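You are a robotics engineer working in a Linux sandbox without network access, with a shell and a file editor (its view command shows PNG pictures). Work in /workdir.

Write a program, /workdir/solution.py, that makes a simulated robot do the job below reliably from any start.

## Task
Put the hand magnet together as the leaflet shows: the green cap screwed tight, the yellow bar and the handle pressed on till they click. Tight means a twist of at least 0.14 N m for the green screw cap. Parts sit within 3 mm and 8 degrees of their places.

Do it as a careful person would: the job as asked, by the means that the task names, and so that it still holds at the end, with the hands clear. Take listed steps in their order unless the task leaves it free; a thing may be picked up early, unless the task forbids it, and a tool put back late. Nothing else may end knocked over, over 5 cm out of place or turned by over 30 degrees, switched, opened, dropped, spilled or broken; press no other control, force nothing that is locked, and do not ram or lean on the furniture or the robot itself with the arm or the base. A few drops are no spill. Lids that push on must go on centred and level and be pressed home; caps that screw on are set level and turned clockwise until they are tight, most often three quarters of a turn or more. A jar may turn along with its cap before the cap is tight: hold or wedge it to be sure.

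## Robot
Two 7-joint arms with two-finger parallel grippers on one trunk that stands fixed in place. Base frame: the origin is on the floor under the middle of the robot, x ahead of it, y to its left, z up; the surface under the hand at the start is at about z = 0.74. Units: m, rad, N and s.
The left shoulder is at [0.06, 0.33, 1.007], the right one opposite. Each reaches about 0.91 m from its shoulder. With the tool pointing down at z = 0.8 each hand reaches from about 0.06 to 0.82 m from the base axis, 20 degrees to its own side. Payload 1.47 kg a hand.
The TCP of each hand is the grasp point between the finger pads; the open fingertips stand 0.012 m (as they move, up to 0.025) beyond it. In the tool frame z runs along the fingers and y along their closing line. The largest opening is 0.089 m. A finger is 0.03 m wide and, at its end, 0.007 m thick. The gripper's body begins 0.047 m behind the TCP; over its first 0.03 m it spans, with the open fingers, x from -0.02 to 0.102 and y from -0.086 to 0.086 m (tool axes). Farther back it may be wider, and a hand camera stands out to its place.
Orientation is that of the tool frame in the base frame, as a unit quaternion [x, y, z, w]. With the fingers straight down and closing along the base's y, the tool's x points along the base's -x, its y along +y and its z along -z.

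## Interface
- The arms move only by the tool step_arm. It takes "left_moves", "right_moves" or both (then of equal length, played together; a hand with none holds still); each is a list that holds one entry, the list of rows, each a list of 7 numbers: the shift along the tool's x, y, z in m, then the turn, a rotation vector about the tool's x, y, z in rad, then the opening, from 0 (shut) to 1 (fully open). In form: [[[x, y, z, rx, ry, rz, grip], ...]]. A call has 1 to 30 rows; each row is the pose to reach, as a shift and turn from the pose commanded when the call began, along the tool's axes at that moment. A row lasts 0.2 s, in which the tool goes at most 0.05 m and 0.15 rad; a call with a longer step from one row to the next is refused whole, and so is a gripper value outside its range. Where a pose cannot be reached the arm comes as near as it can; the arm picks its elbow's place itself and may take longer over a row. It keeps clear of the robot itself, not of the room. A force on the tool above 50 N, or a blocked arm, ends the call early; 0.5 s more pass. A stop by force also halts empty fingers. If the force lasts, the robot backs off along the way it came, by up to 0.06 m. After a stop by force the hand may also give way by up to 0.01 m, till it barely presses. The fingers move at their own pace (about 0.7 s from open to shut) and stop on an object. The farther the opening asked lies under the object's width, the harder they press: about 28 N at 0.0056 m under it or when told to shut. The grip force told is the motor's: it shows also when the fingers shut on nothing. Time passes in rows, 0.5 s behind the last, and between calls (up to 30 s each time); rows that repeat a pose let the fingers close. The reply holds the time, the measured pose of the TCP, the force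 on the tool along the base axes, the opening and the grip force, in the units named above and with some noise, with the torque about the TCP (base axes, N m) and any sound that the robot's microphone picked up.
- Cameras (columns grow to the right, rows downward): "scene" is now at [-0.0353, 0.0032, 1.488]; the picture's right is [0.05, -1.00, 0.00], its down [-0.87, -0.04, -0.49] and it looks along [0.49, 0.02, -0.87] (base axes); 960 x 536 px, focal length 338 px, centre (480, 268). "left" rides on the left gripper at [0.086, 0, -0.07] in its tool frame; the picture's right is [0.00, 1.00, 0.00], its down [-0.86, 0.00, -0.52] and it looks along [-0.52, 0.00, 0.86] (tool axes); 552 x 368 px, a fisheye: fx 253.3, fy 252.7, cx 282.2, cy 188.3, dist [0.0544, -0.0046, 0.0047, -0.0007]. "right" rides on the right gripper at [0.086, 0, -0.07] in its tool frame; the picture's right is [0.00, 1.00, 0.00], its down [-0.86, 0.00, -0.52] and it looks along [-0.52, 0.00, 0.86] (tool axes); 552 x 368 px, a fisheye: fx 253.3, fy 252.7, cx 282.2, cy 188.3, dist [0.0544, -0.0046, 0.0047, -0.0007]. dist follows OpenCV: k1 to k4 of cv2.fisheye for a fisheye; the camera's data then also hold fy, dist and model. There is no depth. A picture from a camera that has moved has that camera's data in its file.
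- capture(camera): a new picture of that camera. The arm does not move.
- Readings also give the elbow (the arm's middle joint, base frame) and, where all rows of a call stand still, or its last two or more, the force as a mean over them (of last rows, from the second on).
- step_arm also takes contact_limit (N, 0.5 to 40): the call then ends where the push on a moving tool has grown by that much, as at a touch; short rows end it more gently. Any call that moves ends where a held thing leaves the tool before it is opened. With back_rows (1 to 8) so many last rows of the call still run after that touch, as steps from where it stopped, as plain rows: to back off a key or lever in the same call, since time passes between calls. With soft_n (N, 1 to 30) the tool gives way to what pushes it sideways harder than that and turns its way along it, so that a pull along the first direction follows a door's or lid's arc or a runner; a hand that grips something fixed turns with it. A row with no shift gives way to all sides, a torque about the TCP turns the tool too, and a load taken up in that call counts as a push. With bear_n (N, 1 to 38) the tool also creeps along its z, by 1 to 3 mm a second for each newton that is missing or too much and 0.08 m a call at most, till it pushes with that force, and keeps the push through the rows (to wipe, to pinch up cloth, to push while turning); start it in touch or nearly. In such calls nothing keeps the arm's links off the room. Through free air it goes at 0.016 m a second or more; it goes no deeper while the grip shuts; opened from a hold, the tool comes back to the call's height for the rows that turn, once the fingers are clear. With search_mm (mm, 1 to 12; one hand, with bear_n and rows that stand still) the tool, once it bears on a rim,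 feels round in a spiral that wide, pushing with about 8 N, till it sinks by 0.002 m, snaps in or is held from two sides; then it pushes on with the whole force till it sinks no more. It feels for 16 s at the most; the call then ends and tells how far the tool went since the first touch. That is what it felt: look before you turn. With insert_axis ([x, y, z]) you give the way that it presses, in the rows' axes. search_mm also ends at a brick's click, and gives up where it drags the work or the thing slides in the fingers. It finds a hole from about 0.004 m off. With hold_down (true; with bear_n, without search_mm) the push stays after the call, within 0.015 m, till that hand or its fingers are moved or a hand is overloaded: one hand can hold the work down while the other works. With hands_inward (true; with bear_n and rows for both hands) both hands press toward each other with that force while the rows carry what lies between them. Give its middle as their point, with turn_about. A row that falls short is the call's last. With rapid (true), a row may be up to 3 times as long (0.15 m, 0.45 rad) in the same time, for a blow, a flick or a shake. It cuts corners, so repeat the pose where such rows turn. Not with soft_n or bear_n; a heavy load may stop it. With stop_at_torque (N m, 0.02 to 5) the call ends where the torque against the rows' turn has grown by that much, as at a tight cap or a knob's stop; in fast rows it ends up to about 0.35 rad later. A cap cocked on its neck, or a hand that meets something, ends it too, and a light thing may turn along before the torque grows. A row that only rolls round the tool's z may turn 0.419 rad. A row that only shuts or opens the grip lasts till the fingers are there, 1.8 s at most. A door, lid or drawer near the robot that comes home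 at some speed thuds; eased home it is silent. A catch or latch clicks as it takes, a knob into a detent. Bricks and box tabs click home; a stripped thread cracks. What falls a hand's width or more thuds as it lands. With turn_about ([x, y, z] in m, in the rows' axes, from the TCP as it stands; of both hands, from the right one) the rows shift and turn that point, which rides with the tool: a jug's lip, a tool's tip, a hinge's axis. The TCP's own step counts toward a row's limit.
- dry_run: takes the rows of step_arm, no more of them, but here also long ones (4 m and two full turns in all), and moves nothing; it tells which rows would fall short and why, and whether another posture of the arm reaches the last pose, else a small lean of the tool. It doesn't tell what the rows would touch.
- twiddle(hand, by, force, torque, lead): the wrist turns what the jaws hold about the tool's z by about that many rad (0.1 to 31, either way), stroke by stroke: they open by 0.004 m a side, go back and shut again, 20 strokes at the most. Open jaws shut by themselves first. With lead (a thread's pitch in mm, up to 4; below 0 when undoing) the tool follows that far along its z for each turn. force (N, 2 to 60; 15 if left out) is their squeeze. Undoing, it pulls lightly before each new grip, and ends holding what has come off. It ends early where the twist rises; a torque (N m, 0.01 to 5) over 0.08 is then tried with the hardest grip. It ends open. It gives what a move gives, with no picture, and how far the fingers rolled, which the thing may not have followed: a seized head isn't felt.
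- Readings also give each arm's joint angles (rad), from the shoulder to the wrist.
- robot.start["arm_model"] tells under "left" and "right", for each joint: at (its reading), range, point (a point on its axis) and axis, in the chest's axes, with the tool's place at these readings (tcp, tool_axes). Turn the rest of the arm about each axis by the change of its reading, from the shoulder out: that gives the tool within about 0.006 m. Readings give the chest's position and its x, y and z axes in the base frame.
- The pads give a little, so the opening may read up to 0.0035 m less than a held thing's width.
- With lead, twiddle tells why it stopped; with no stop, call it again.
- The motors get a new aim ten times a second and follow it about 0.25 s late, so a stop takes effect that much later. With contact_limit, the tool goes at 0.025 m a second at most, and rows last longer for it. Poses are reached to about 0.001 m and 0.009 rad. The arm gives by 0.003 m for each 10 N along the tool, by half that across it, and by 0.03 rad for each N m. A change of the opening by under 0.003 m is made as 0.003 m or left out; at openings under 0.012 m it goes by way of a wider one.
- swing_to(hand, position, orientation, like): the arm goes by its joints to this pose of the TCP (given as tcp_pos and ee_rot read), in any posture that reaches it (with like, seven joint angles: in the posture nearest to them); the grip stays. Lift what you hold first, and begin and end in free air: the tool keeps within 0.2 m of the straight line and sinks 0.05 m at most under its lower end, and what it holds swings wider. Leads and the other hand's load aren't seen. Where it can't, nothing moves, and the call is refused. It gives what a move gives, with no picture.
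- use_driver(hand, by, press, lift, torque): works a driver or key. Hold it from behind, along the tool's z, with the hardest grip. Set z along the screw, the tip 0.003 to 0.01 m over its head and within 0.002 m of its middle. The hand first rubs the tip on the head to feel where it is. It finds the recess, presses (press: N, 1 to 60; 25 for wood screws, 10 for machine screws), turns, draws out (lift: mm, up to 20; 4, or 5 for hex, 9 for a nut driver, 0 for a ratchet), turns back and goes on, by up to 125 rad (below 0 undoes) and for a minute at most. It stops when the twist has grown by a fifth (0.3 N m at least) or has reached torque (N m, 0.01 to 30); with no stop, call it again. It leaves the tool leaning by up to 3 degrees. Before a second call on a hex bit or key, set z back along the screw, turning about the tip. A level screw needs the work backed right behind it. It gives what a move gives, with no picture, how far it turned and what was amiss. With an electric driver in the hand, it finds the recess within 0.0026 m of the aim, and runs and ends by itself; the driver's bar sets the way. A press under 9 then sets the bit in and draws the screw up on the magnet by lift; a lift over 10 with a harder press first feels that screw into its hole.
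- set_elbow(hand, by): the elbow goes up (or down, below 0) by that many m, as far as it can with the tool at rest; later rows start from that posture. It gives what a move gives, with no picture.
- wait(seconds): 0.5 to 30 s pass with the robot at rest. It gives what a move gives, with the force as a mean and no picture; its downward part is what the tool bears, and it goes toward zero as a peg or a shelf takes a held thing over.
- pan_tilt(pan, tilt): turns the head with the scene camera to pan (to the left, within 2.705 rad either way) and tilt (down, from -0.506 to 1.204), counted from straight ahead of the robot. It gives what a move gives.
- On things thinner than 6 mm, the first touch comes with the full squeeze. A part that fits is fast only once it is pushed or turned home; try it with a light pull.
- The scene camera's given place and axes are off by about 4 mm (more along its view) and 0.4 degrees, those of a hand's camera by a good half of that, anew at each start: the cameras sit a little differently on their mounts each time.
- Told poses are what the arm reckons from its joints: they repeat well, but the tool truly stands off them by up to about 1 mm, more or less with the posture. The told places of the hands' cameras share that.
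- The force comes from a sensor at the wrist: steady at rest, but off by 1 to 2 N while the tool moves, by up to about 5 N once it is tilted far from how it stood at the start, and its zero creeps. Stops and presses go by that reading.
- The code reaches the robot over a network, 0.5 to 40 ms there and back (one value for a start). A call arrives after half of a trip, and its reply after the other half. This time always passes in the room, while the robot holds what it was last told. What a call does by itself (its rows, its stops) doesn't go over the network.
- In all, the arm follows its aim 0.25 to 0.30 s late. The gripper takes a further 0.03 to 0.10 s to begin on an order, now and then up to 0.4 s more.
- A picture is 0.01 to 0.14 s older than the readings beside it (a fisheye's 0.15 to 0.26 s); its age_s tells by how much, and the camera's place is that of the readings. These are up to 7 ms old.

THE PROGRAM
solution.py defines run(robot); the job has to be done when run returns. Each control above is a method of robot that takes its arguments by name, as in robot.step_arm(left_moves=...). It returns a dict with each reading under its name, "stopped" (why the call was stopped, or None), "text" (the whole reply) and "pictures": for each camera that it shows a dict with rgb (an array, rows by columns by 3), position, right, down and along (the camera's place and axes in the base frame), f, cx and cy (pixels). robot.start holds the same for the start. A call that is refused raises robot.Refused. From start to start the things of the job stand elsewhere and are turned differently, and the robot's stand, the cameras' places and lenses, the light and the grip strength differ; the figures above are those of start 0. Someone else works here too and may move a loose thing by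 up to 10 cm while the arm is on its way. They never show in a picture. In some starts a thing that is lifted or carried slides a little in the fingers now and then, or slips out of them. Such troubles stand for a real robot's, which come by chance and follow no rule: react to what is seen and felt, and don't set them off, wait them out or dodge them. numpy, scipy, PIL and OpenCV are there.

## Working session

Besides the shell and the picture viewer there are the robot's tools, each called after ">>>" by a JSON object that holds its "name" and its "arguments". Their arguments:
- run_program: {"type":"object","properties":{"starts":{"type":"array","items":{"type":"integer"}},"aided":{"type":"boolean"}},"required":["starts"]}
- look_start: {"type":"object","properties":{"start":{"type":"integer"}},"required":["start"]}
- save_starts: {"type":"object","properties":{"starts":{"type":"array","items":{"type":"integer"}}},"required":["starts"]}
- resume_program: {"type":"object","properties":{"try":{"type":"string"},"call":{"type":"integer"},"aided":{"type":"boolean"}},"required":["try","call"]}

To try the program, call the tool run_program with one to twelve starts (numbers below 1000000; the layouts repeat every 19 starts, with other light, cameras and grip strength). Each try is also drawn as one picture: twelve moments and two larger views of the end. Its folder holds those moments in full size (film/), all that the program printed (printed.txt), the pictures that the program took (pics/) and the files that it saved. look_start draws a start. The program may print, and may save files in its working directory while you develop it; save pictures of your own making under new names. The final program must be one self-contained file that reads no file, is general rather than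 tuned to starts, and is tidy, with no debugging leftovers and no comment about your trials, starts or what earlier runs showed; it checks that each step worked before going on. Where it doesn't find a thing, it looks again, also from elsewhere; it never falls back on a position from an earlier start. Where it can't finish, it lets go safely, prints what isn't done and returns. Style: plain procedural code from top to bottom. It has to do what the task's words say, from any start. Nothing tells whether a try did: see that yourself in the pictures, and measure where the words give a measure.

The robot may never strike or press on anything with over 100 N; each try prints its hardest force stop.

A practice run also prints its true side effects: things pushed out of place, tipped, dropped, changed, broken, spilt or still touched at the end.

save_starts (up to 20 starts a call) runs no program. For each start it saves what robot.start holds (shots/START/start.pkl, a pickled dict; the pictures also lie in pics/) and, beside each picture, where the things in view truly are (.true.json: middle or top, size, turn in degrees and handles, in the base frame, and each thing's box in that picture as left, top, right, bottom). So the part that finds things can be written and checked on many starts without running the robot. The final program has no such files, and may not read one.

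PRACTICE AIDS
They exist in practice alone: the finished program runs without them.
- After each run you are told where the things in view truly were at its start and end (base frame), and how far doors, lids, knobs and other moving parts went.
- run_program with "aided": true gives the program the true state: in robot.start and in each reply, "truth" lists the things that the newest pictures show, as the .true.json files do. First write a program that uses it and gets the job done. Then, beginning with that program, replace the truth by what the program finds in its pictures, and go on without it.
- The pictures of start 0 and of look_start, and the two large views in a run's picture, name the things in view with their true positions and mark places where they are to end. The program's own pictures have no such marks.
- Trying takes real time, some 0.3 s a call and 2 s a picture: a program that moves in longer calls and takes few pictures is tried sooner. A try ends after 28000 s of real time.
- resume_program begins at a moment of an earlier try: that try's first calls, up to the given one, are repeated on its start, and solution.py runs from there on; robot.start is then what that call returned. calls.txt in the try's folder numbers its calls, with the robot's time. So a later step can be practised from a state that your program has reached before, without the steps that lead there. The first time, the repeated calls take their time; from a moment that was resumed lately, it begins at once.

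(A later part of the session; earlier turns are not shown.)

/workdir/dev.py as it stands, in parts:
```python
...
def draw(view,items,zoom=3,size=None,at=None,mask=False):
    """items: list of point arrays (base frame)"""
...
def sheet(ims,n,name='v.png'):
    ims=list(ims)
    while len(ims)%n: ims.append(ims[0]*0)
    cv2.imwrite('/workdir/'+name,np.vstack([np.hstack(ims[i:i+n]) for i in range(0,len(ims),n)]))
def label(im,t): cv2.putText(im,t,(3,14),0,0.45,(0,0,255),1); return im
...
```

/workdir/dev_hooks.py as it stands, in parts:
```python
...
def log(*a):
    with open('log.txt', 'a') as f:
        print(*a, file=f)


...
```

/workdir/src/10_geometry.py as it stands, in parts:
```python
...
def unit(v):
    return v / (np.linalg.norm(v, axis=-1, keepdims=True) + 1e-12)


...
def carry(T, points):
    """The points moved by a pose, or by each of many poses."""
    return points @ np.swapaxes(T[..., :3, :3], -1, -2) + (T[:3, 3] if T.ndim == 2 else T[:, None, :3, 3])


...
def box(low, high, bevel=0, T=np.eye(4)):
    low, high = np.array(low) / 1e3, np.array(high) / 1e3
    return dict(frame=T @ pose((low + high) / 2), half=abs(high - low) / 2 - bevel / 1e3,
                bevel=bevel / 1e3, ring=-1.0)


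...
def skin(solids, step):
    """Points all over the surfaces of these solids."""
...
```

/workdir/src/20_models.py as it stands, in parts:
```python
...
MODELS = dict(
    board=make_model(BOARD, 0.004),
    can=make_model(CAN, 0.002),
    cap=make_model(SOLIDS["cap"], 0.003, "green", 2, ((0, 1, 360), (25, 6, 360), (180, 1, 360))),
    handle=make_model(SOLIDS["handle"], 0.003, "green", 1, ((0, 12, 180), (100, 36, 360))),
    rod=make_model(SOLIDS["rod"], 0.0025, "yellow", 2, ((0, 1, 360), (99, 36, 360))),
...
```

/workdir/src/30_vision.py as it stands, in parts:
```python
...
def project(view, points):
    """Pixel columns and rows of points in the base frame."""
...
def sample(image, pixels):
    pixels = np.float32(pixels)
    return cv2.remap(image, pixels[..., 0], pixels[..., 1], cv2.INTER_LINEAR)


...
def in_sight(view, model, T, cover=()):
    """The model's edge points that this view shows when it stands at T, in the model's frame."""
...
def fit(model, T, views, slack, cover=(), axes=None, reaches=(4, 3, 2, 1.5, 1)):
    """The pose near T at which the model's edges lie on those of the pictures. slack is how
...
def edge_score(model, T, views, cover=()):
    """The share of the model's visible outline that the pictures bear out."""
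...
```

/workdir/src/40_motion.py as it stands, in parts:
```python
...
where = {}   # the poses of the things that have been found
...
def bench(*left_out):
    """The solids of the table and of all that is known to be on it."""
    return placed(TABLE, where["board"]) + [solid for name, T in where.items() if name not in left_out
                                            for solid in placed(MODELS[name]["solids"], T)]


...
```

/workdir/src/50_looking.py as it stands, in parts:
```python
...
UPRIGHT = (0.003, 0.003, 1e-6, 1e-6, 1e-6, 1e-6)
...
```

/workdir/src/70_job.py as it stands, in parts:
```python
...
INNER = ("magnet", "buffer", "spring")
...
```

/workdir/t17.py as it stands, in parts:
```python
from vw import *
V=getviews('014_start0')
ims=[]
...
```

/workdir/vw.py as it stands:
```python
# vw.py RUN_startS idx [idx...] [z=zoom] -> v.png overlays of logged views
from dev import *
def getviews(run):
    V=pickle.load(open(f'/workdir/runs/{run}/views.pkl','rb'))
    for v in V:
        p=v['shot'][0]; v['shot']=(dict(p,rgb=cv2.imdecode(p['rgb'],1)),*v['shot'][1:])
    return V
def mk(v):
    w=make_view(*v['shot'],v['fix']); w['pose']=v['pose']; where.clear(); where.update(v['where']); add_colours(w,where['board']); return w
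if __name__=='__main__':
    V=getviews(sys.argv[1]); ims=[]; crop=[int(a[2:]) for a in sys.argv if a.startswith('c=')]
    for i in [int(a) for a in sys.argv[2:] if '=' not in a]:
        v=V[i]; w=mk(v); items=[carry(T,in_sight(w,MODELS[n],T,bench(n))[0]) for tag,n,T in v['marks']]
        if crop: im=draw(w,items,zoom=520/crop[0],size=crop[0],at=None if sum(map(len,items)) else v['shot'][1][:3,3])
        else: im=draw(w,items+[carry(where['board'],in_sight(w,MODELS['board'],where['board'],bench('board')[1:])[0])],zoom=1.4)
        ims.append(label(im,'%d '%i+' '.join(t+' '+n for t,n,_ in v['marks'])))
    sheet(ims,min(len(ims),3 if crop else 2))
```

```bash
cd /workdir; for s in 19 20 21 22 23 24; do echo "--- $s"; grep -v "^  view \|^    #" runs/015_start$s/log.txt | grep -v "^search\|neighbour" | cut -c1-170 | awk '/hanging.*magnet/{c=3} {print} c&&!--c{exit}'; tail -1 runs/015_start$s/log.txt; done
```

```text
--- 19
===== rod after call 34 real 105s
PLAN rod left merit 16.7 pick lean 0 place lean 0 cam up -0.00 heading 300 open 0.024 depth 12.0 aside 0.0 hold 0.094 low 0.752 [ 0.8   0.19  0.08  2.01 -0.02  0.95  0.06
there 0.75 rod [382.1 -59.7 801.5] tilt 0.1 yaw -77.5 ERR [ 1.1 -0.7  0.5] true tilt 0 yaw 48.0
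there 0.77 rod [381.8 -59.3 800.9] tilt 0.3 yaw -77.5 ERR [ 0.8 -0.3 -0.1] true tilt 0 yaw 48.0
in hand rod [0.69 0.7 ] [0.2 0.2 0.2][-0.1 -0.2  0. ] [0.4 0.4 0.1][ 0.  -0.4 -0. ]
held rod [438.5  80.4 890.3] tilt 0.2 yaw -59.8 ERR [0.5 0.4 1.3] true tilt 0 yaw 66.0
goal 0.74 can [440.2  80.4 781.5] tilt 0.0 yaw 0.3 ERR [ 0.2  0.4 -0.5] true tilt 0 yaw -90.0
thread rod 0.0 0.0 foot 0.7890 low 0.7520
hanging 0.59 rod [441.2  79.3 809.1] tilt 0.7 yaw -59.8 ERR [ 1.2 -0.7  2.1] true tilt 0 yaw 66.0
sitting 0.59 rod [440.9  79.4 808.6] tilt 0.8 yaw -59.8 ERR [ 0.9 -0.6  1.6] true tilt 0 yaw 66.0
===== magnet after call 58 real 166s
PLAN magnet right merit 15.0 pick lean 0 place lean 0 cam up -0.00 heading 270 open 0.054 depth 5.2 aside -0.0 hold 0.006 low 0.814 [ 1.07  0.5   0.13  1.85 -0.08  0.8   
there 0.79 magnet [269.1 190.1 745.9] tilt 0.0 yaw -130.6 ERR [-0.9 -0.9 -0.1] true tilt 0 yaw -127.0
there 0.74 magnet [269.4 189.8 746.8] tilt 0.0 yaw -130.6 ERR [-0.6 -1.2  0.8] true tilt 0 yaw -127.0
in hand magnet [0.64 0.63] [-0.2  0.1 -0.2][-0.  -0.3  0. ] [ 0.3  0.3 -0.8][-0.1  0.8  0. ]
held magnet [440.   80.8 905.6] tilt 0.3 yaw -89.8 ERR [-0.  -0.2  0.6] true tilt 0 yaw -87.0
goal 0.62 rod [439.7  79.4 807. ] tilt 0.0 yaw -59.8 ERR [-0.3 -0.6  0. ] true tilt 0 yaw 66.0
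thread magnet 0.0 0.0 foot 0.8268 low 0.8140
hanging 0.63 magnet [444.2  84.  816. ] tilt 0.3 yaw -89.8 ERR [ 4.2  3.  52. ] true tilt 0 yaw -91.0
PLAN magnet left merit 14.4 pick lean 0 place lean 0 cam up -0.00 heading 195 open 0.054 depth 12.0 aside -0.0 hold 0.006 low 0.820 [0.55 0.08 0.02 2.23 0.   0.83 1.35] [
there 0.61 magnet [444.2  84.2 815.3] tilt 0.3 yaw -89.8 ERR [ 4.2  3.2 51.3] true tilt 0 yaw -91.0
END real 569s ['rod']
--- 20
===== rod after call 34 real 104s
PLAN rod right merit 10.0 pick lean 13 place lean 120 cam up -0.87 heading -999 open 0.024 depth 12.0 aside 0.0 hold 0.070 low 0.810 [1.02 0.57 0.15 1.77 0.17 0.91 1.03] 
there 0.71 rod [252.8 191.6 744.5] tilt 106.4 yaw -89.6 ERR [-0.2 -1.4 -0.5] true tilt 106 yaw -144.0
there 0.58 rod [253.1 191.9 744.3] tilt 106.4 yaw -89.6 ERR [ 0.1 -1.1 -0.7] true tilt 106 yaw -144.0
PLAN rod right merit 10.0 pick lean 14 place lean 120 cam up -0.87 heading -999 open 0.024 depth 12.0 aside -0.0 hold 0.082 low 0.810 [1.03 0.56 0.15 1.79 0.18 0.89 1.04]
there 0.71 rod [253.2 191.1 744.6] tilt 106.4 yaw -89.5 ERR [ 0.2 -1.9 -0.4] true tilt 106 yaw -144.0
there 0.38 rod [252.5 192.3 744.4] tilt 106.4 yaw -89.5 ERR [-0.5 -0.7 -0.6] true tilt 106 yaw -144.0
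PLAN rod left merit 11.9 pick lean 53 place lean 45 cam up -0.71 heading 151 open 0.024 depth 5.4 aside -12.0 hold 0.082 low 0.756 [-0.21  0.2  -0.17  2.5   1.12  1.09 -2
there 0.61 rod [439.6 228.7 762.2] tilt 97.7 yaw -169.9 ERR [0.6 0.7 2.2] true tilt 99 yaw 22.0
there 0.61 rod [439.5 228.7 762.4] tilt 97.8 yaw -170.0 ERR [0.5 0.7 2.4] true tilt 99 yaw 22.0
in hand rod [0.62 0.64] [-0.4  0.2 -0.5][-0.  -1.9  0. ] [ 0.7  0.2 -1.5][-0.1 -3.1  0.1]
held rod [492.6  79.  889.4] tilt 2.0 yaw 150.9 ERR [-0.4 -2.  -0.6] true tilt 1 yaw -86.0
goal 0.65 can [491.4  81.4 781.5] tilt 0.0 yaw 0.6 ERR [ 1.4  1.4 -0.5] true tilt 0 yaw -90.0
thread rod 0.0 0.0 foot 0.7888 low 0.7580
hanging 0.49 rod [491.5  81.3 807.6] tilt 0.4 yaw 150.4 ERR [0.5 0.3 0.6] true tilt 0 yaw -85.0
sitting 0.49 rod [491.5  81.4 807.5] tilt 0.3 yaw 150.4 ERR [0.5 0.4 0.5] true tilt 0 yaw -85.0
===== magnet after call 97 real 271s
PLAN magnet left merit 15.0 pick lean 0 place lean 0 cam up -0.00 heading 151 open 0.054 depth 5.0 aside -0.0 hold 0.006 low 0.812 [ 0.13 -0.13 -0.11  2.66 -0.02  0.61  0
there 0.05 magnet [411.4 320.4 755.8] tilt 0.0 yaw -174.9 ERR [30.4 53.4  0.8] true tilt 0 yaw 17.0
PLAN magnet left merit 14.3 pick lean 0 place lean 0 cam up -0.00 heading 271 open 0.054 depth 3.5 aside -0.0 hold 0.006 low 0.812 [ 0.26 -0.2  -0.07  2.74 -0.02  0.61 -0
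there 0.80 magnet [380.1 266.9 754.4] tilt 0.0 yaw -75.1 ERR [-0.9 -0.1 -0.6] true tilt 0 yaw 17.0
there 0.72 magnet [380.2 267.  755. ] tilt 0.1 yaw -75.1 ERR [-0.8 -0.  -0. ] true tilt 0 yaw 17.0
in hand magnet [0.61 0.45] [-0.2  0.1 -0.1][ 0.  -0.5 -0. ] [-0.   0.   2.8][ -0.  -21.1  -0.2]
held magnet [493.2  82.2 904.3] tilt 0.6 yaw -89.3 ERR [ 1.2  1.2 -0.7] true tilt 0 yaw 3.0
goal 0.57 rod [491.8  83.2 807. ] tilt 0.0 yaw 150.4 ERR [ 0.8  2.2 -0. ] true tilt 0 yaw -85.0
thread magnet 0.0 0.0 foot 0.8273 low 0.8125
hanging 0.62 magnet [496.6  79.5 815.5] tilt 0.9 yaw -89.1 ERR [ 5.6 -1.5 51.5] true tilt 0 yaw -3.0
PLAN magnet left merit 14.3 pick lean 1 place lean 0 cam up -0.00 heading 256 open 0.054 depth 12.0 aside -0.0 hold 0.006 low 0.820 [0.51 0.23 0.   2.03 0.01 0.89 0.26] [
there 0.61 magnet [497.8  80.  815.8] tilt 1.0 yaw -89.1 ERR [ 6.8 -1.  51.8] true tilt 0 yaw -3.0
END real 684s ['rod']
--- 21
===== rod after call 34 real 114s
PLAN rod left merit 16.7 pick lean 0 place lean 0 cam up -0.00 heading 120 open 0.024 depth 12.0 aside -0.0 hold 0.094 low 0.752 [ 0.52 -0.26  0.01  2.52  0.    0.89 -0.0
there 0.78 rod [375.6 147.1 801.6] tilt 0.1 yaw 116.2 ERR [0.6 0.1 0.6] true tilt 0 yaw -105.0
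there 0.76 rod [375.5 147.2 801.5] tilt 0.1 yaw 116.2 ERR [0.5 0.2 0.5] true tilt 0 yaw -105.0
in hand rod [0.76 0.76] [0.2 0.1 0.1][-0.   0.6  0. ] [ 0.4  0.2 -0.2][ 0.1  0.5 -0. ]
held rod [442.1  80.6 888.7] tilt 0.3 yaw 120.7 ERR [ 1.1  0.6 -0.3] true tilt 0 yaw -101.0
goal 0.74 can [441.5  80.8 781.5] tilt 0.0 yaw 0.4 ERR [ 1.5  0.8 -0.5] true tilt 0 yaw -90.0
thread rod 0.0 0.0 foot 0.7888 low 0.7520
hanging 0.57 rod [442.   80.3 806.6] tilt 0.8 yaw 120.6 ERR [ 2.   0.3 -0.4] true tilt 0 yaw -101.0
sitting 0.57 rod [441.9  80.3 806.6] tilt 0.7 yaw 120.6 ERR [ 1.9  0.3 -0.4] true tilt 0 yaw -101.0
===== magnet after call 58 real 183s
PLAN magnet left merit 15.0 pick lean 0 place lean 0 cam up -0.00 heading 210 open 0.054 depth 5.1 aside -0.0 hold 0.006 low 0.814 [ 0.14 -0.16 -0.11  2.69 -0.03  0.61 -1
there 0.82 magnet [400.6 319.8 755.8] tilt 0.0 yaw 176.5 ERR [-0.4 -0.2  0.8] true tilt 0 yaw 69.0
there 0.74 magnet [400.4 320.5 755.6] tilt 0.1 yaw 176.5 ERR [-0.6  0.5  0.6] true tilt 0 yaw 69.0
in hand magnet [0.66 0.67] [0.  0.1 0.1][0.  0.9 0. ] [ 0.8  0.3 -0.8][0.1 2.1 0. ]
held magnet [443.6  80.5 904.7] tilt 0.8 yaw -150.0 ERR [1.6 0.5 0.7] true tilt 0 yaw 103.0
goal 0.52 rod [441.3  80.4 807. ] tilt 0.0 yaw 120.6 ERR [1.3 0.4 0. ] true tilt 0 yaw -101.0
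thread magnet 0.0 0.0 foot 0.8270 low 0.8140
hanging 0.67 magnet [445.4  78.2 814.5] tilt 2.6 yaw -149.4 ERR [ 5.4 -1.8 50.5] true tilt 0 yaw 108.0
PLAN magnet left merit 14.3 pick lean 3 place lean 0 cam up -0.00 heading 210 open 0.054 depth 12.0 aside -0.0 hold 0.006 low 0.820 [0.56 0.13 0.02 2.17 0.01 0.89 0.05] [
there 0.61 magnet [446.   77.9 814. ] tilt 2.6 yaw -149.4 ERR [ 6.  -2.1 50. ] true tilt 0 yaw 108.0
END real 586s ['rod']
--- 22
===== rod after call 34 real 110s
PLAN rod left merit 11.9 pick lean 53 place lean 45 cam up -0.71 heading 135 open 0.024 depth 6.1 aside -12.0 hold 0.082 low 0.758 [-0.61  0.41 -0.23  2.2   0.68  1.39 -2
there 0.64 rod [368.2 397.1 752.9] tilt 98.2 yaw -177.4 ERR [-0.8 -2.9  0.9] true tilt 99 yaw -171.0
there 0.61 rod [368.4 396.8 752.9] tilt 98.3 yaw -177.5 ERR [-0.6 -3.2  0.9] true tilt 99 yaw -171.0
in hand rod [0.49 0.6 ] [-0.7 -0.1 -0.5][ 0.  -1.1 -0. ] [-3.   0.1 -0.5][ 0.2  1.  -0.2]
held rod [438.5  30.8 891.5] tilt 1.2 yaw 135.0 ERR [ 0.5 -0.2  0.5] true tilt 0 yaw 98.0
goal 0.54 can [439.4  29.7 781.5] tilt 0.0 yaw -0.1 ERR [-0.6 -0.3 -0.5] true tilt 0 yaw -90.0
thread rod 0.0 0.0 foot 0.7888 low 0.7595
hanging 0.49 rod [441.   33.  806.7] tilt 1.6 yaw 135.0 ERR [ 2.   2.  -0.3] true tilt 0 yaw 95.0
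sitting 0.49 rod [440.9  32.9 806.6] tilt 1.4 yaw 135.0 ERR [ 1.9  1.9 -0.4] true tilt 0 yaw 95.0
===== magnet after call 58 real 175s
PLAN magnet left merit 15.1 pick lean 0 place lean 0 cam up -0.00 heading 135 open 0.054 depth 5.3 aside -0.0 hold 0.006 low 0.814 [ 0.22  0.06 -0.08  2.45  0.01  0.63 -0
there 0.78 magnet [466.4 276.3 755.2] tilt 0.0 yaw 121.3 ERR [-0.6 -0.7  0.2] true tilt 0 yaw 70.0
there 0.74 magnet [466.6 276.5 755.5] tilt 0.0 yaw 121.3 ERR [-0.4 -0.5  0.5] true tilt 0 yaw 70.0
in hand magnet [0.42 0.45] [-0.3  0.3 -0.2][0.  0.2 0. ] [-2.2  1.3  4.8][  0.  -24.1   0.4]
held magnet [437.2  29.2 904.9] tilt 0.5 yaw 134.9 ERR [ 0.2 -0.8 -0.1] true tilt 0 yaw 83.0
goal 0.34 rod [438.1  29.2 807. ] tilt 0.0 yaw 135.0 ERR [-0.9 -1.8 -0. ] true tilt 0 yaw 95.0
thread magnet 0.0 0.0 foot 0.8268 low 0.8125
hanging 0.71 magnet [441.8  26.8 812.8] tilt 1.4 yaw 134.9 ERR [ 3.8 -4.2 48.8] true tilt 0 yaw 92.0
PLAN magnet left merit 14.3 pick lean 1 place lean 0 cam up -0.00 heading 150 open 0.054 depth 12.0 aside -0.0 hold 0.006 low 0.820 [ 0.63  0.19  0.04  2.09  0.01  0.87 -
there 0.65 magnet [440.8  25.8 812.9] tilt 1.4 yaw 134.9 ERR [ 2.8 -5.2 48.9] true tilt 0 yaw 92.0
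END real 586s ['rod']
--- 23
===== rod after call 34 real 103s
PLAN rod right merit 16.7 pick lean 0 place lean 0 cam up -0.00 heading 315 open 0.024 depth 12.0 aside -0.0 hold 0.094 low 0.752 [ 0.53  0.07  0.01  2.15 -0.    0.92  0.
there 0.65 rod [462.5 -89.2 801.2] tilt 0.2 yaw -65.0 ERR [-1.5 -0.2  0.2] true tilt 0 yaw 161.0
there 0.70 rod [463.  -89.1 801.9] tilt 0.3 yaw -65.0 ERR [-1.  -0.1  0.9] true tilt 0 yaw 161.0
in hand rod [0.62 0.63] [ 0.2 -0.  -0.1][ 0.   0.4 -0. ] [ 1.6  0.4 -1.4][ 0.4 -0.1 -0. ]
held rod [539.6  30.5 889.1] tilt 0.2 yaw -45.0 ERR [-0.4  0.5  1.1] true tilt 0 yaw -179.0
goal 0.77 can [538.6  30.5 781.5] tilt 0.0 yaw 0.0 ERR [-1.4  0.5 -0.5] true tilt 0 yaw -90.0
thread rod 0.0 0.0 foot 0.7890 low 0.7520
hanging 0.57 rod [538.9  30.  809.4] tilt 1.3 yaw -45.0 ERR [-1.1 -0.   2.4] true tilt 0 yaw -179.0
sitting 0.57 rod [538.7  29.8 809. ] tilt 1.3 yaw -45.0 ERR [-1.3 -0.2  2. ] true tilt 0 yaw -179.0
===== magnet after call 57 real 167s
PLAN magnet left merit 14.8 pick lean 14 place lean 30 cam up 0.50 heading 360 open 0.054 depth 7.0 aside -8.0 hold 0.006 low 0.819 [ 0.79  0.27  0.06  2.14 -0.24  0.93 -
there 0.63 magnet [384.6  28.8 754.3] tilt 26.9 yaw -91.4 ERR [-1.4 -0.2  0.3] true tilt 26 yaw -62.0
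there 0.65 magnet [384.9  29.6 754.1] tilt 26.9 yaw -91.4 ERR [-1.1  0.6  0.1] true tilt 26 yaw -62.0
in hand magnet [0.58 0.67] [-0.6  0.5  0. ][0.  0.1 0. ] [-1.   0.9  0.5][ 0.1 -2.3  0.1]
held magnet [537.   32.5 904.5] tilt 2.3 yaw 0.1 ERR [-2.  -0.5  0.5] true tilt 1 yaw 31.0
goal 0.08 rod [537.9  28.7 807. ] tilt 0.0 yaw -45.0 ERR [-2.1 -1.3 -0. ] true tilt 0 yaw -179.0
thread magnet 0.0 0.0 foot 0.8263 low 0.8185
hanging 0.71 magnet [537.9  29.5 818.1] tilt 0.3 yaw -0.1 ERR [-2.1 -0.5 54.1] true tilt 0 yaw 32.0
PLAN magnet left merit 14.3 pick lean 0 place lean 0 cam up -0.00 heading 285 open 0.054 depth 12.0 aside -0.0 hold 0.006 low 0.820 [ 0.55  0.41  0.01  1.77 -0.    0.97  
there 0.55 magnet [543.   34.6 816.9] tilt 0.3 yaw -0.1 ERR [ 3.   4.6 52.9] true tilt 0 yaw 32.0
END real 593s ['rod']
--- 24
===== rod after call 34 real 110s
PLAN rod left merit 16.7 pick lean 0 place lean 0 cam up -0.00 heading 105 open 0.024 depth 12.0 aside 0.0 hold 0.094 low 0.752 [ 0.54 -0.06  0.01  2.31  0.    0.89 -0.01
there 0.77 rod [421.6 106.3 801.2] tilt 0.0 yaw 117.8 ERR [-0.4  1.3  0.2] true tilt 0 yaw 38.0
there 0.79 rod [421.6 106.2 800.9] tilt 0.0 yaw 117.8 ERR [-0.4  1.2 -0.1] true tilt 0 yaw 38.0
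in hand rod [0.64 0.67] [ 0.   0.3 -0.1][-0.1  0.2 -0. ] [ 0.4  1.  -0.5][0.3 0.1 0. ]
held rod [439.4  30.6 888.2] tilt 0.2 yaw 105.2 ERR [ 0.4  1.6 -0.8] true tilt 0 yaw 25.0
goal 0.64 can [440.2  30.9 781.5] tilt 0.0 yaw 0.2 ERR [ 0.2  0.9 -0.5] true tilt 0 yaw -90.0
thread rod 0.0 0.0 foot 0.7890 low 0.7520
hanging 0.54 rod [438.2  31.9 804.2] tilt 0.9 yaw 105.2 ERR [-1.8  1.9 -2.8] true tilt 0 yaw 25.0
sitting 0.54 rod [438.3  31.8 804.5] tilt 1.0 yaw 105.2 ERR [-1.7  1.8 -2.5] true tilt 0 yaw 25.0
===== magnet after call 58 real 181s
PLAN magnet left merit 14.8 pick lean 0 place lean 0 cam up -0.00 heading 120 open 0.054 depth 4.5 aside 0.0 hold 0.006 low 0.812 [ 0.18 -0.1  -0.09  2.63 -0.02  0.61 -0.
there 0.79 magnet [417.3 299.1 754.5] tilt 0.0 yaw 157.2 ERR [-1.7  0.1 -0.5] true tilt 0 yaw 132.0
there 0.68 magnet [417.3 299.4 754.8] tilt 0.0 yaw 157.2 ERR [-1.7  0.4 -0.2] true tilt 0 yaw 132.0
in hand magnet [0.53 0.44] [-0.5  0.2 -0.5][-0.  -0.3 -0. ] [-1.1  0.8  3.1][  0.  -22.3   0.2]
held magnet [440.9  30.9 904.8] tilt 0.7 yaw 120.4 ERR [ 0.9  0.9 -0.2] true tilt 1 yaw 94.0
goal 0.41 rod [439.8  30.8 807. ] tilt 0.0 yaw 105.2 ERR [-0.2  0.8 -0. ] true tilt 0 yaw 25.0
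thread magnet 0.0 0.0 foot 0.8271 low 0.8125
hanging 0.62 magnet [443.9  27.  815.5] tilt 1.0 yaw 120.5 ERR [ 3.9 -3.  51.5] true tilt 0 yaw 90.0
PLAN magnet left merit 14.3 pick lean 1 place lean 0 cam up -0.00 heading 120 open 0.054 depth 12.0 aside -0.0 hold 0.006 low 0.820 [ 0.63  0.19  0.04  2.09  0.01  0.88 -
there 0.59 magnet [444.5  26.4 815.1] tilt 1.0 yaw 120.5 ERR [ 4.5 -3.6 51.1] true tilt 0 yaw 90.0
END real 568s ['rod']
```

```bash
cd /workdir; export OMP_NUM_THREADS=1; cat > t18.py <<'E'
from vw import *
ims=[]
for run in ['015_start%d'%s for s in range(19,25)]+['014_start0']:
  V=getviews(run)
  for i,v in enumerate(V):
    hs=[(t,n,T) for t,n,T in v['marks'] if t.startswith('hanging') and n in INNER]
    if not hs: continue
    w=mk(v); t,n,T=hs[0]
    can=fit(MODELS['can'],where['can'],[w],UPRIGHT,bench('can',n))
    a=edge_score(MODELS['can'],can,[w],bench('can',n)); b=edge_score(MODELS['can'],can,[w],bench('can'))
    na=len(in_sight(w,MODELS['can'],can,bench('can',n))[0]); nb=len(in_sight(w,MODELS['can'],can,bench('can'))[0])
    print(run,i,n,'can open %.2f (%d) covered %.2f (%d) hidden part %.2f'%(a,na,b,nb,(a*(na+10)-b*(nb+10))/max(1,na-nb)))
    ims.append(label(draw(w,[carry(can,in_sight(w,MODELS['can'],can,bench('can',n))[0])],zoom=3.3,size=120,at=carry(can,Z*.06)),run+n))
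sheet(ims,4)
E
python t18.py
```

```text
015_start19 15 magnet can open 0.74 (173) covered 0.80 (127) hidden part 0.53
015_start20 28 magnet can open 0.74 (173) covered 0.77 (131) hidden part 0.65
015_start21 15 magnet can open 0.77 (172) covered 0.76 (126) hidden part 0.81
015_start22 15 magnet can open 0.63 (173) covered 0.69 (131) hidden part 0.42
015_start23 15 magnet can open 0.76 (139) covered 0.75 (106) hidden part 0.80
015_start24 15 magnet can open 0.77 (173) covered 0.79 (131) hidden part 0.69
014_start0 3 buffer can open 0.77 (173) covered 0.78 (172) hidden part 0.00
014_start0 7 spring can open 0.76 (166) covered 0.77 (165) hidden part 0.56
```

View /workdir/v.png

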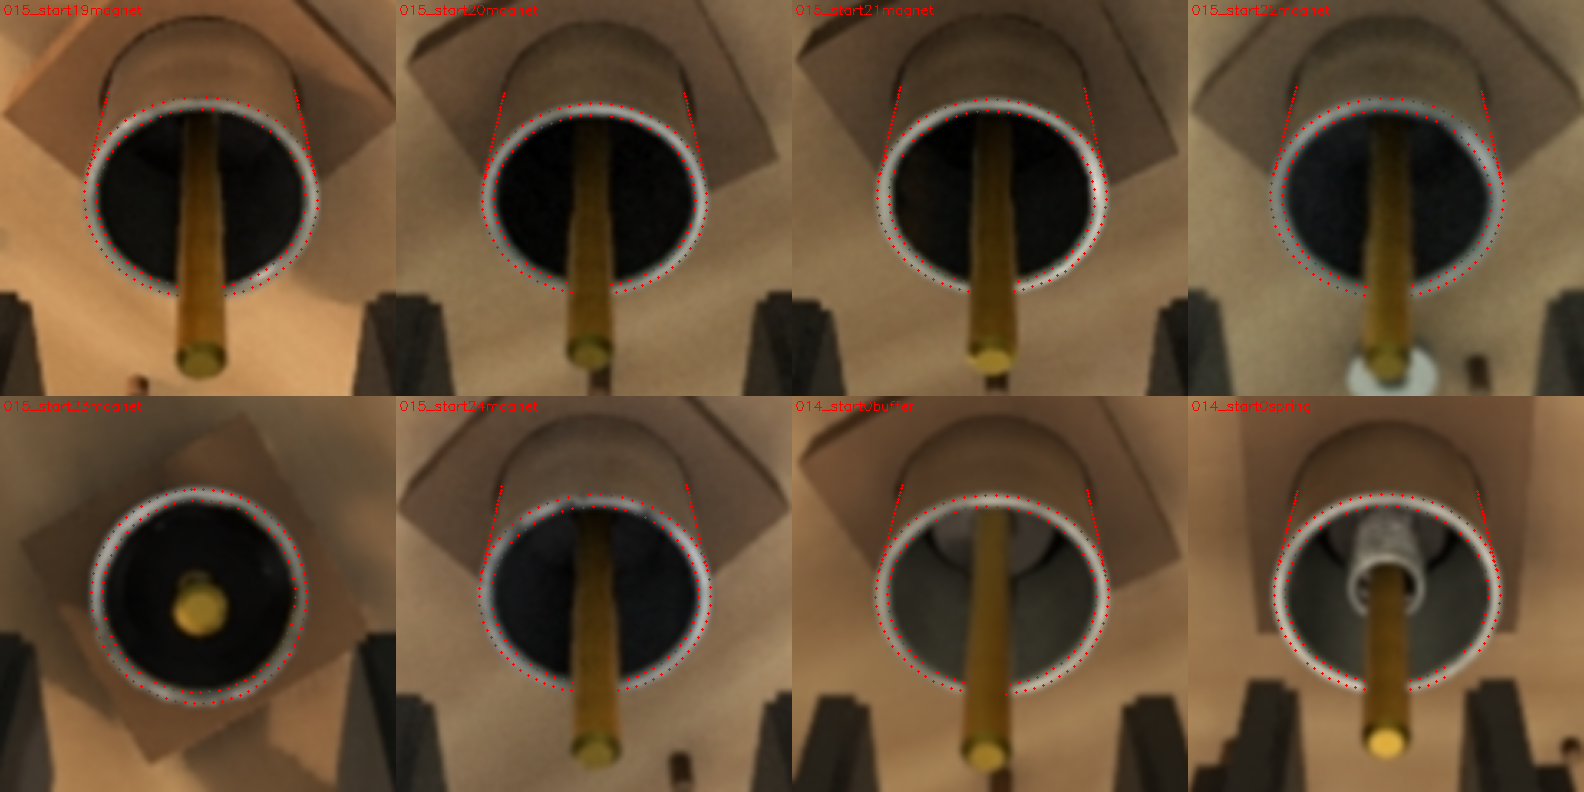

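```bash
cd /workdir; export OMP_NUM_THREADS=1; cat > t18.py <<'E'
from vw import *
def logs(view,board):
    pixels = project(view, carry(board, skin([box((-110, -270, 0), (110, 270, 0))], 0.01)))[None]
    shown = sample(view["free"], pixels) > 0.5
    wood = np.median(sample(view["rgb"], pixels)[shown], 0)
    return np.log((view["rgb"] + 4) / (np.float32(wood) + 4))
for run in ['015_start%d'%s for s in range(19,25)]+['014_start0']:
  V=getviews(run)
  for i,v in enumerate(V):
    hs=[(t,n,T) for t,n,T in v['marks'] if (t.startswith('hanging') or t=='held') and n in INNER+('rod',)]
    if not hs: continue
    w=mk(v); t,n,T=hs[0]; L=logs(w,where['board'])
    eye=w['pose'][:3,3]; c=where['can'][:3,3]
    across=unit(np.cross(Z,eye-c)); away=np.cross(Z,across)
    pts=np.array([[*c[:2],.775]])+np.array([a*across+b*away for a in (-.011,-.009,.009,.011) for b in (0.002,.005)])
    m=np.median(sample(L,project(w,pts)[None])[0],0)
    sh=sample(w['colours']['yellow'],project(w,np.array([[*where.get('rod',where['can'])[:2,3],z] for z in (.795,.8,.805,.81)]))[None])[0]
    print(run,i,t[:7],n,'eye r %.3f z %.3f'%(np.linalg.norm((eye-c)[:2]),eye[2]),'light %.2f blue-light %.2f'%(m[1],m[2]-m[1]),'shaft',sh)
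E
python t18.py
```

```text
015_start19 10 held rod eye r 0.085 z 1.021 light -0.80 blue-light 0.31 shaft [0.74 1.   1.   1.  ]
015_start19 11 hanging rod eye r 0.087 z 0.984 light -1.20 blue-light -0.93 shaft [1. 1. 1. 1.]
015_start19 14 held magnet eye r 0.084 z 0.994 light -0.87 blue-light -0.78 shaft [1. 1. 1. 1.]
015_start19 15 hanging magnet eye r 0.084 z 0.953 light -2.12 blue-light 0.34 shaft [1. 1. 1. 1.]
015_start20 18 held rod eye r 0.139 z 0.913 light -0.42 blue-light 0.01 shaft [0. 0. 0. 0.]
015_start20 19 hanging rod eye r 0.168 z 0.871 light -0.39 blue-light 0.06 shaft [0. 0. 0. 1.]
015_start20 27 held magnet eye r 0.092 z 0.998 light -0.97 blue-light -0.91 shaft [1. 1. 1. 1.]
015_start20 28 hanging magnet eye r 0.090 z 0.957 light -2.70 blue-light 0.38 shaft [1. 1. 1. 1.]
015_start21 10 held rod eye r 0.089 z 1.015 light -0.70 blue-light 0.11 shaft [1. 1. 1. 1.]
015_start21 11 hanging rod eye r 0.089 z 0.978 light -1.10 blue-light -0.98 shaft [1. 1. 1. 1.]
015_start21 14 held magnet eye r 0.089 z 0.995 light -1.10 blue-light -0.96 shaft [1. 1. 1. 1.]
015_start21 15 hanging magnet eye r 0.089 z 0.954 light -2.57 blue-light 0.19 shaft [1. 1. 1. 1.]
015_start22 10 held rod eye r 0.131 z 0.915 light -0.45 blue-light -0.02 shaft [0. 0. 0. 0.]
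015_start22 11 hanging rod eye r 0.165 z 0.864 light -0.37 blue-light 0.04 shaft [0. 0. 0. 1.]
015_start22 14 held magnet eye r 0.083 z 0.995 light -1.21 blue-light -0.97 shaft [1. 1. 1. 1.]
015_start22 15 hanging magnet eye r 0.086 z 0.953 light -1.78 blue-light 0.30 shaft [1. 1. 1. 1.]
015_start23 10 held rod eye r 0.085 z 1.015 light -0.77 blue-light 0.10 shaft [1. 1. 1. 1.]
015_start23 11 hanging rod eye r 0.085 z 0.979 light -1.17 blue-light -0.89 shaft [1. 1. 1. 1.]
015_start23 14 held magnet eye r 0.037 z 1.031 light -0.95 blue-light 0.22 shaft [0. 0. 0. 0.]
015_start23 15 hanging magnet eye r 0.008 z 0.990 light -1.89 blue-light 0.28 shaft [1. 1. 1. 1.]
015_start24 10 held rod eye r 0.087 z 1.013 light -0.90 blue-light 0.22 shaft [1. 1. 1. 1.]
015_start24 11 hanging rod eye r 0.088 z 0.976 light -1.18 blue-light -0.79 shaft [1. 1. 1. 1.]
015_start24 14 held magnet eye r 0.088 z 0.994 light -1.11 blue-light -0.81 shaft [1. 1. 1. 1.]
015_start24 15 hanging magnet eye r 0.086 z 0.954 light -1.74 blue-light 0.31 shaft [1. 1. 1. 1.]
014_start0 2 held buffer eye r 0.084 z 0.982 light -1.64 blue-light 0.29 shaft [1. 1. 1. 1.]
014_start0 3 hanging buffer eye r 0.085 z 0.954 light -0.76 blue-light 0.26 shaft [1. 1. 1. 1.]
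014_start0 6 held spring eye r 0.083 z 0.982 light -0.48 blue-light 0.27 shaft [0.89 0.87 0.96 1.  ]
014_start0 7 hanging spring eye r 0.084 z 0.960 light -1.00 blue-light 0.26 shaft [0.91 1.   1.   1.  ]
```

```bash
cd /workdir; sed -n '/===== rod/,/===== magnet/p' runs/015_start20/log.txt | cut -c1-230
```

```text
===== rod after call 34 real 104s
PLAN rod right merit 10.0 pick lean 13 place lean 120 cam up -0.87 heading -999 open 0.024 depth 12.0 aside 0.0 hold 0.070 low 0.810 [1.02 0.57 0.15 1.77 0.17 0.91 1.03] None
    #35 82s step_arm right  [413.1 -68.9 930.1] F [-0.4, 0.2, 0.1] T [-0.02, -0.06, 0.01] w 0.0236 0.1   
    #36 85s swing_to right  [248.9 192.8 877.2] F [-0.5, 0.5, -0.2] T [-0.06, -0.06, 0.02] w 0.0236 0.2   [1.  0.5 0.2 1.7 0.2 1.1 1.1]
    #37 86s step_arm right  [248.9 191.9 795.8] F [-0.6, 0.9, -0.5] T [-0.15, -0.06, 0.04] w 0.0236 0.0   
  view 8 right drift [ 0.56 -1.15 -0.08] [ 0.03 -0.01  0.31] board 0.74 n 51
there 0.71 rod [252.8 191.6 744.5] tilt 106.4 yaw -89.6 ERR [-0.2 -1.4 -0.5] true tilt 106 yaw -144.0
    #40 90s step_arm right {'contact_limit': 4} [241.7 193.1 767.8] F [-0.4, 0.1, 0.3] T [-0.07, -0.04, 0.02] w 0.0236 0.3  stopped in row 13 (right hand): the force on the tool changed by as much as was asked; the commanded pose 
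  view 9 right drift [ 0.52 -1.13 -0.03] [ 0.01 -0.    0.3 ] board 0.58 n 18
there 0.58 rod [253.1 191.9 744.3] tilt 106.4 yaw -89.6 ERR [ 0.1 -1.1 -0.7] true tilt 106 yaw -144.0
    #43 93s step_arm right  [252.7 192.4 811.5] F [-0.3, 0.5, -0.3] T [-0.09, -0.03, 0.02] w 0.0236 0.0   
PLAN rod right merit 10.0 pick lean 14 place lean 120 cam up -0.87 heading -999 open 0.024 depth 12.0 aside -0.0 hold 0.082 low 0.810 [1.03 0.56 0.15 1.79 0.18 0.89 1.04] None
    #44 100s step_arm right  [252.7 192.5 877.4] F [-0.6, 0.5, -0.7] T [-0.08, -0.06, 0.02] w 0.0236 0.0   
    #45 100s swing_to right  [237.7 193.3 877.5] F [-0.4, 0.6, -0.2] T [-0.09, -0.04, 0.03] w 0.0236 0.0   [1.  0.4 0.2 1.7 0.2 1.1 1.1]
    #46 102s step_arm right  [237.9 193.  792.6] F [-0.1, 0.7, -0.5] T [-0.1, 0.01, 0.03] w 0.0236 0.0   
  view 10 right drift [ 0.82 -1.35  0.1 ] [-0.01  0.02  0.35] board 0.60 n 19
there 0.71 rod [253.2 191.1 744.6] tilt 106.4 yaw -89.5 ERR [ 0.2 -1.9 -0.4] true tilt 106 yaw -144.0
    #49 106s step_arm right {'contact_limit': 4} [227.  192.9 749.5] F [-0.2, 0.6, -0.1] T [-0.08, -0.02, 0.03] w 0.0236 0.0   
  view 11 right drift [-0.  0.  0.] [ 0.  0. -0.] board 0.00 n 0
there 0.38 rod [252.5 192.3 744.4] tilt 106.4 yaw -89.5 ERR [-0.5 -0.7 -0.6] true tilt 106 yaw -144.0
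    #52 108s step_arm right  [227.2 192.8 749.5] F [-0.2, 0.7, -0.2] T [-0.1, -0.02, 0.03] w 0.0236 0.0   
    #53 110s step_arm right  [227.1 192.8 750.3] F [-0.4, 0.7, -0.1] T [-0.07, -0.07, 0.04] w 0.0076 28.1   
    #54 112s step_arm right  [227.4 192.6 877.3] F [0.1, 0.7, -1.4] T [-0.1, 0.07, 0.03] w 0.0076 27.6   
    #55 114s swing_to right  [429.8 252.1 877. ] F [-0.6, 0.5, -0.1] T [-0.06, -0.09, -0.01] w 0.0076 27.6   [0.9 0.7 0.1 1.4 0.1 0.9 2.5]
    #56 115s step_arm right  [430.3 252.4 802.9] F [-0.2, 0.2, 0.1] T [-0.01, -0.04, 0.01] w 0.0076 27.5   
    #57 119s step_arm right {'contact_limit': 3} [429.6 251.7 776.5] F [-0.2, 0.0, 0.4] T [0.01, -0.03, 0.0] w 0.0076 28.1  stopped in row 15 (right hand): the force on the tool changed by as much as was asked; the commanded pose 
    #58 120s step_arm right  [429.7 251.6 776.7] F [-0.2, -0.3, 1.3] T [-0.02, -0.09, -0.01] w 0.0236 0.0   
    #59 122s step_arm right  [430.2 240.8 819.9] F [0.0, 0.1, 0.2] T [-0.03, -0.01, 0.01] w 0.024 0.0   
    #60 123s step_arm right  [430.  240.9 876.7] F [-0.1, -0.1, 0.2] T [-0.01, -0.02, 0.0] w 0.024 0.1   
    #61 129s swing_to right  [ 220.  -549.7 1020.3] F [-0.4, 0.1, 0.4] T [-0.01, -0.06, -0.01] w 0.024 0.0   [-0.5 -0.8 -0.3  2.5 -0.2  1.4 -2.3]
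    #62 135s swing_to left  [430.8 175.6 929.8] F [0.1, -0.4, 0.1] T [0.07, 0.01, -0.01] w 0.0196 0.0   [ 0.4 -0.2  0.   2.3  0.   1.   2.3]
    #65 139s step_arm left  [430.4 175.5 929.4] F [0.0, -0.4, -0.3] T [0.07, -0.01, 0.0] w 0.0196 0.0   
    #68 144s step_arm left  [430.3 176.3 929.1] F [-0.1, 0.0, -0.1] T [-0.01, -0.02, 0.0] w 0.0196 0.0   
    #71 148s step_arm left  [430.  176.1 929.5] F [0.0, 0.1, 0.0] T [-0.01, -0.01, 0.0] w 0.0196 0.0   
  view 12 left drift [-0.29 -0.63 -0.05] [ 0.08 -0.25  0.04] board 0.76 n 439
  view 13 left drift [0.65 0.71 0.4 ] [-0.14  0.01  0.03] board 0.74 n 543
  view 14 left drift [1.28 0.18 0.35] [-0.09  0.21  0.15] board 0.74 n 343
  view 15 left drift [0.3  0.26 0.85] [-0.06  0.03  0.01] board 0.76 n 560
search 0.66 rod [439.7 228.6 761.5] tilt 97.7 yaw -169.7 ERR [0.7 0.6 1.5] true tilt 99 yaw 22.0
PLAN rod left merit 11.9 pick lean 53 place lean 45 cam up -0.71 heading 151 open 0.024 depth 5.4 aside -12.0 hold 0.082 low 0.756 [-0.21  0.2  -0.17  2.5   1.12  1.09 -2.65] [ 0.86  0.33  0.02  1.85 -0.75  1.37 -0.89]
    #74 155s step_arm left  [429.9 176.  929.5] F [0.0, 0.0, 0.0] T [-0.01, 0.01, 0.01] w 0.0236 0.0   
    #75 157s swing_to left  [426.5 301.  876.7] F [1.2, 0.8, 0.7] T [0.02, 0.12, -0.16] w 0.0236 0.1   [-0.1 -0.  -0.3  2.5  1.   1.2 -2.5]
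    #76 158s step_arm left  [426.5 300.9 805.2] F [0.7, 0.7, -0.2] T [-0.07, 0.06, -0.11] w 0.0236 0.0   
  view 16 left drift [-0.21  2.13 -0.63] [-0.2  -0.34  0.02] board 0.81 n 403
neighbour magnet 0.70
neighbour buffer 0.71
neighbour spring 0.60
there 0.61 rod [439.6 228.7 762.2] tilt 97.7 yaw -169.9 ERR [0.6 0.7 2.2] true tilt 99 yaw 22.0
    #79 163s step_arm left {'contact_limit': 4} [433.  263.7 780.3] F [1.0, 0.5, 0.5] T [0.03, 0.11, -0.14] w 0.0236 0.0   
  view 17 left drift [ 0.03  1.96 -0.29] [-0.14 -0.39  0.04] board 0.82 n 381
neighbour buffer 0.63
neighbour spring 0.70
there 0.61 rod [439.5 228.7 762.4] tilt 97.8 yaw -170.0 ERR [0.5 0.7 2.4] true tilt 99 yaw 22.0
    #82 165s step_arm left  [433.1 264.1 780.3] F [1.0, 0.5, 0.5] T [0.03, 0.11, -0.14] w 0.0236 0.1   
    #83 166s step_arm left  [433.1 264.1 780.3] F [1.1, 0.6, 0.5] T [0.03, 0.1, -0.11] w 0.008 27.9   
    #84 168s step_arm left  [433.5 263.5 879. ] F [1.2, 0.2, -0.5] T [0.05, 0.12, -0.16] w 0.008 27.4   
    #85 170s swing_to left  [416.  170.7 912.8] F [-0.1, -0.5, -1.0] T [0.1, 0.0, -0.03] w 0.008 28.5   [ 0.3  0.   0.   2.2  0.1  1.2 -1.2]
    #86 172s swing_to left  [481.4  59.4 935.5] F [-0.8, 0.7, 0.6] T [-0.2, -0.01, -0.11] w 0.008 27.5   [ 0.8  0.3  0.1  1.8 -0.8  1.4 -0.9]
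    #87 173s step_arm left  [481.4  59.3 923.8] F [-0.7, 0.0, 0.8] T [-0.14, 0.01, -0.05] w 0.008 28.8   
    #88 174s step_arm left  [481.2  59.4 923.7] F [-0.7, 0.0, 0.7] T [-0.14, 0.01, -0.05] w 0.008 28.4   
  view 18 left drift [ 0.6  -1.29  0.19] [0.14 0.25 0.31] board 0.69 n 388
in hand rod [0.62 0.64] [-0.4  0.2 -0.5][-0.  -1.9  0. ] [ 0.7  0.2 -1.5][-0.1 -3.1  0.1]
held rod [492.6  79.  889.4] tilt 2.0 yaw 150.9 ERR [-0.4 -2.  -0.6] true tilt 1 yaw -86.0
goal 0.65 can [491.4  81.4 781.5] tilt 0.0 yaw 0.6 ERR [ 1.4  1.4 -0.5] true tilt 0 yaw -90.0
    #91 176s step_arm left {'contact_limit': 4} [480.3  63.1 915. ] F [-0.5, 0.3, 0.8] T [-0.16, 0.02, -0.04] w 0.008 27.3   
    #92 182s step_arm left {'contact_limit': 3} [479.6  63.4 875.8] F [-0.5, 0.2, 0.6] T [-0.17, 0.03, -0.04] w 0.008 28.2   
thread rod 0.0 0.0 foot 0.7888 low 0.7580
    #93 185s step_arm left {'contact_limit': 3} [480.4  63.3 844.3] F [-1.0, 0.3, 0.8] T [-0.18, 0.0, -0.08] w 0.008 27.8   
    #94 187s step_arm left  [480.3  62.2 845.3] F [-0.6, 0.0, 1.2] T [-0.1, -0.01, -0.04] w 0.0156 0.0   
    #95 188s step_arm left  [464.4  35.4 877.8] F [-0.5, 0.5, 1.1] T [-0.14, 0.0, -0.05] w 0.0156 0.0   
  view 19 left drift [ 0.93 -1.42  0.53] [0.1  0.19 0.28] board 0.71 n 456
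hanging 0.49 rod [491.5  81.3 807.6] tilt 0.4 yaw 150.4 ERR [0.5 0.3 0.6] true tilt 0 yaw -85.0
sitting 0.49 rod [491.5  81.4 807.5] tilt 0.3 yaw 150.4 ERR [0.5 0.4 0.5] true tilt 0 yaw -85.0
===== magnet after call 97 real 271s
```

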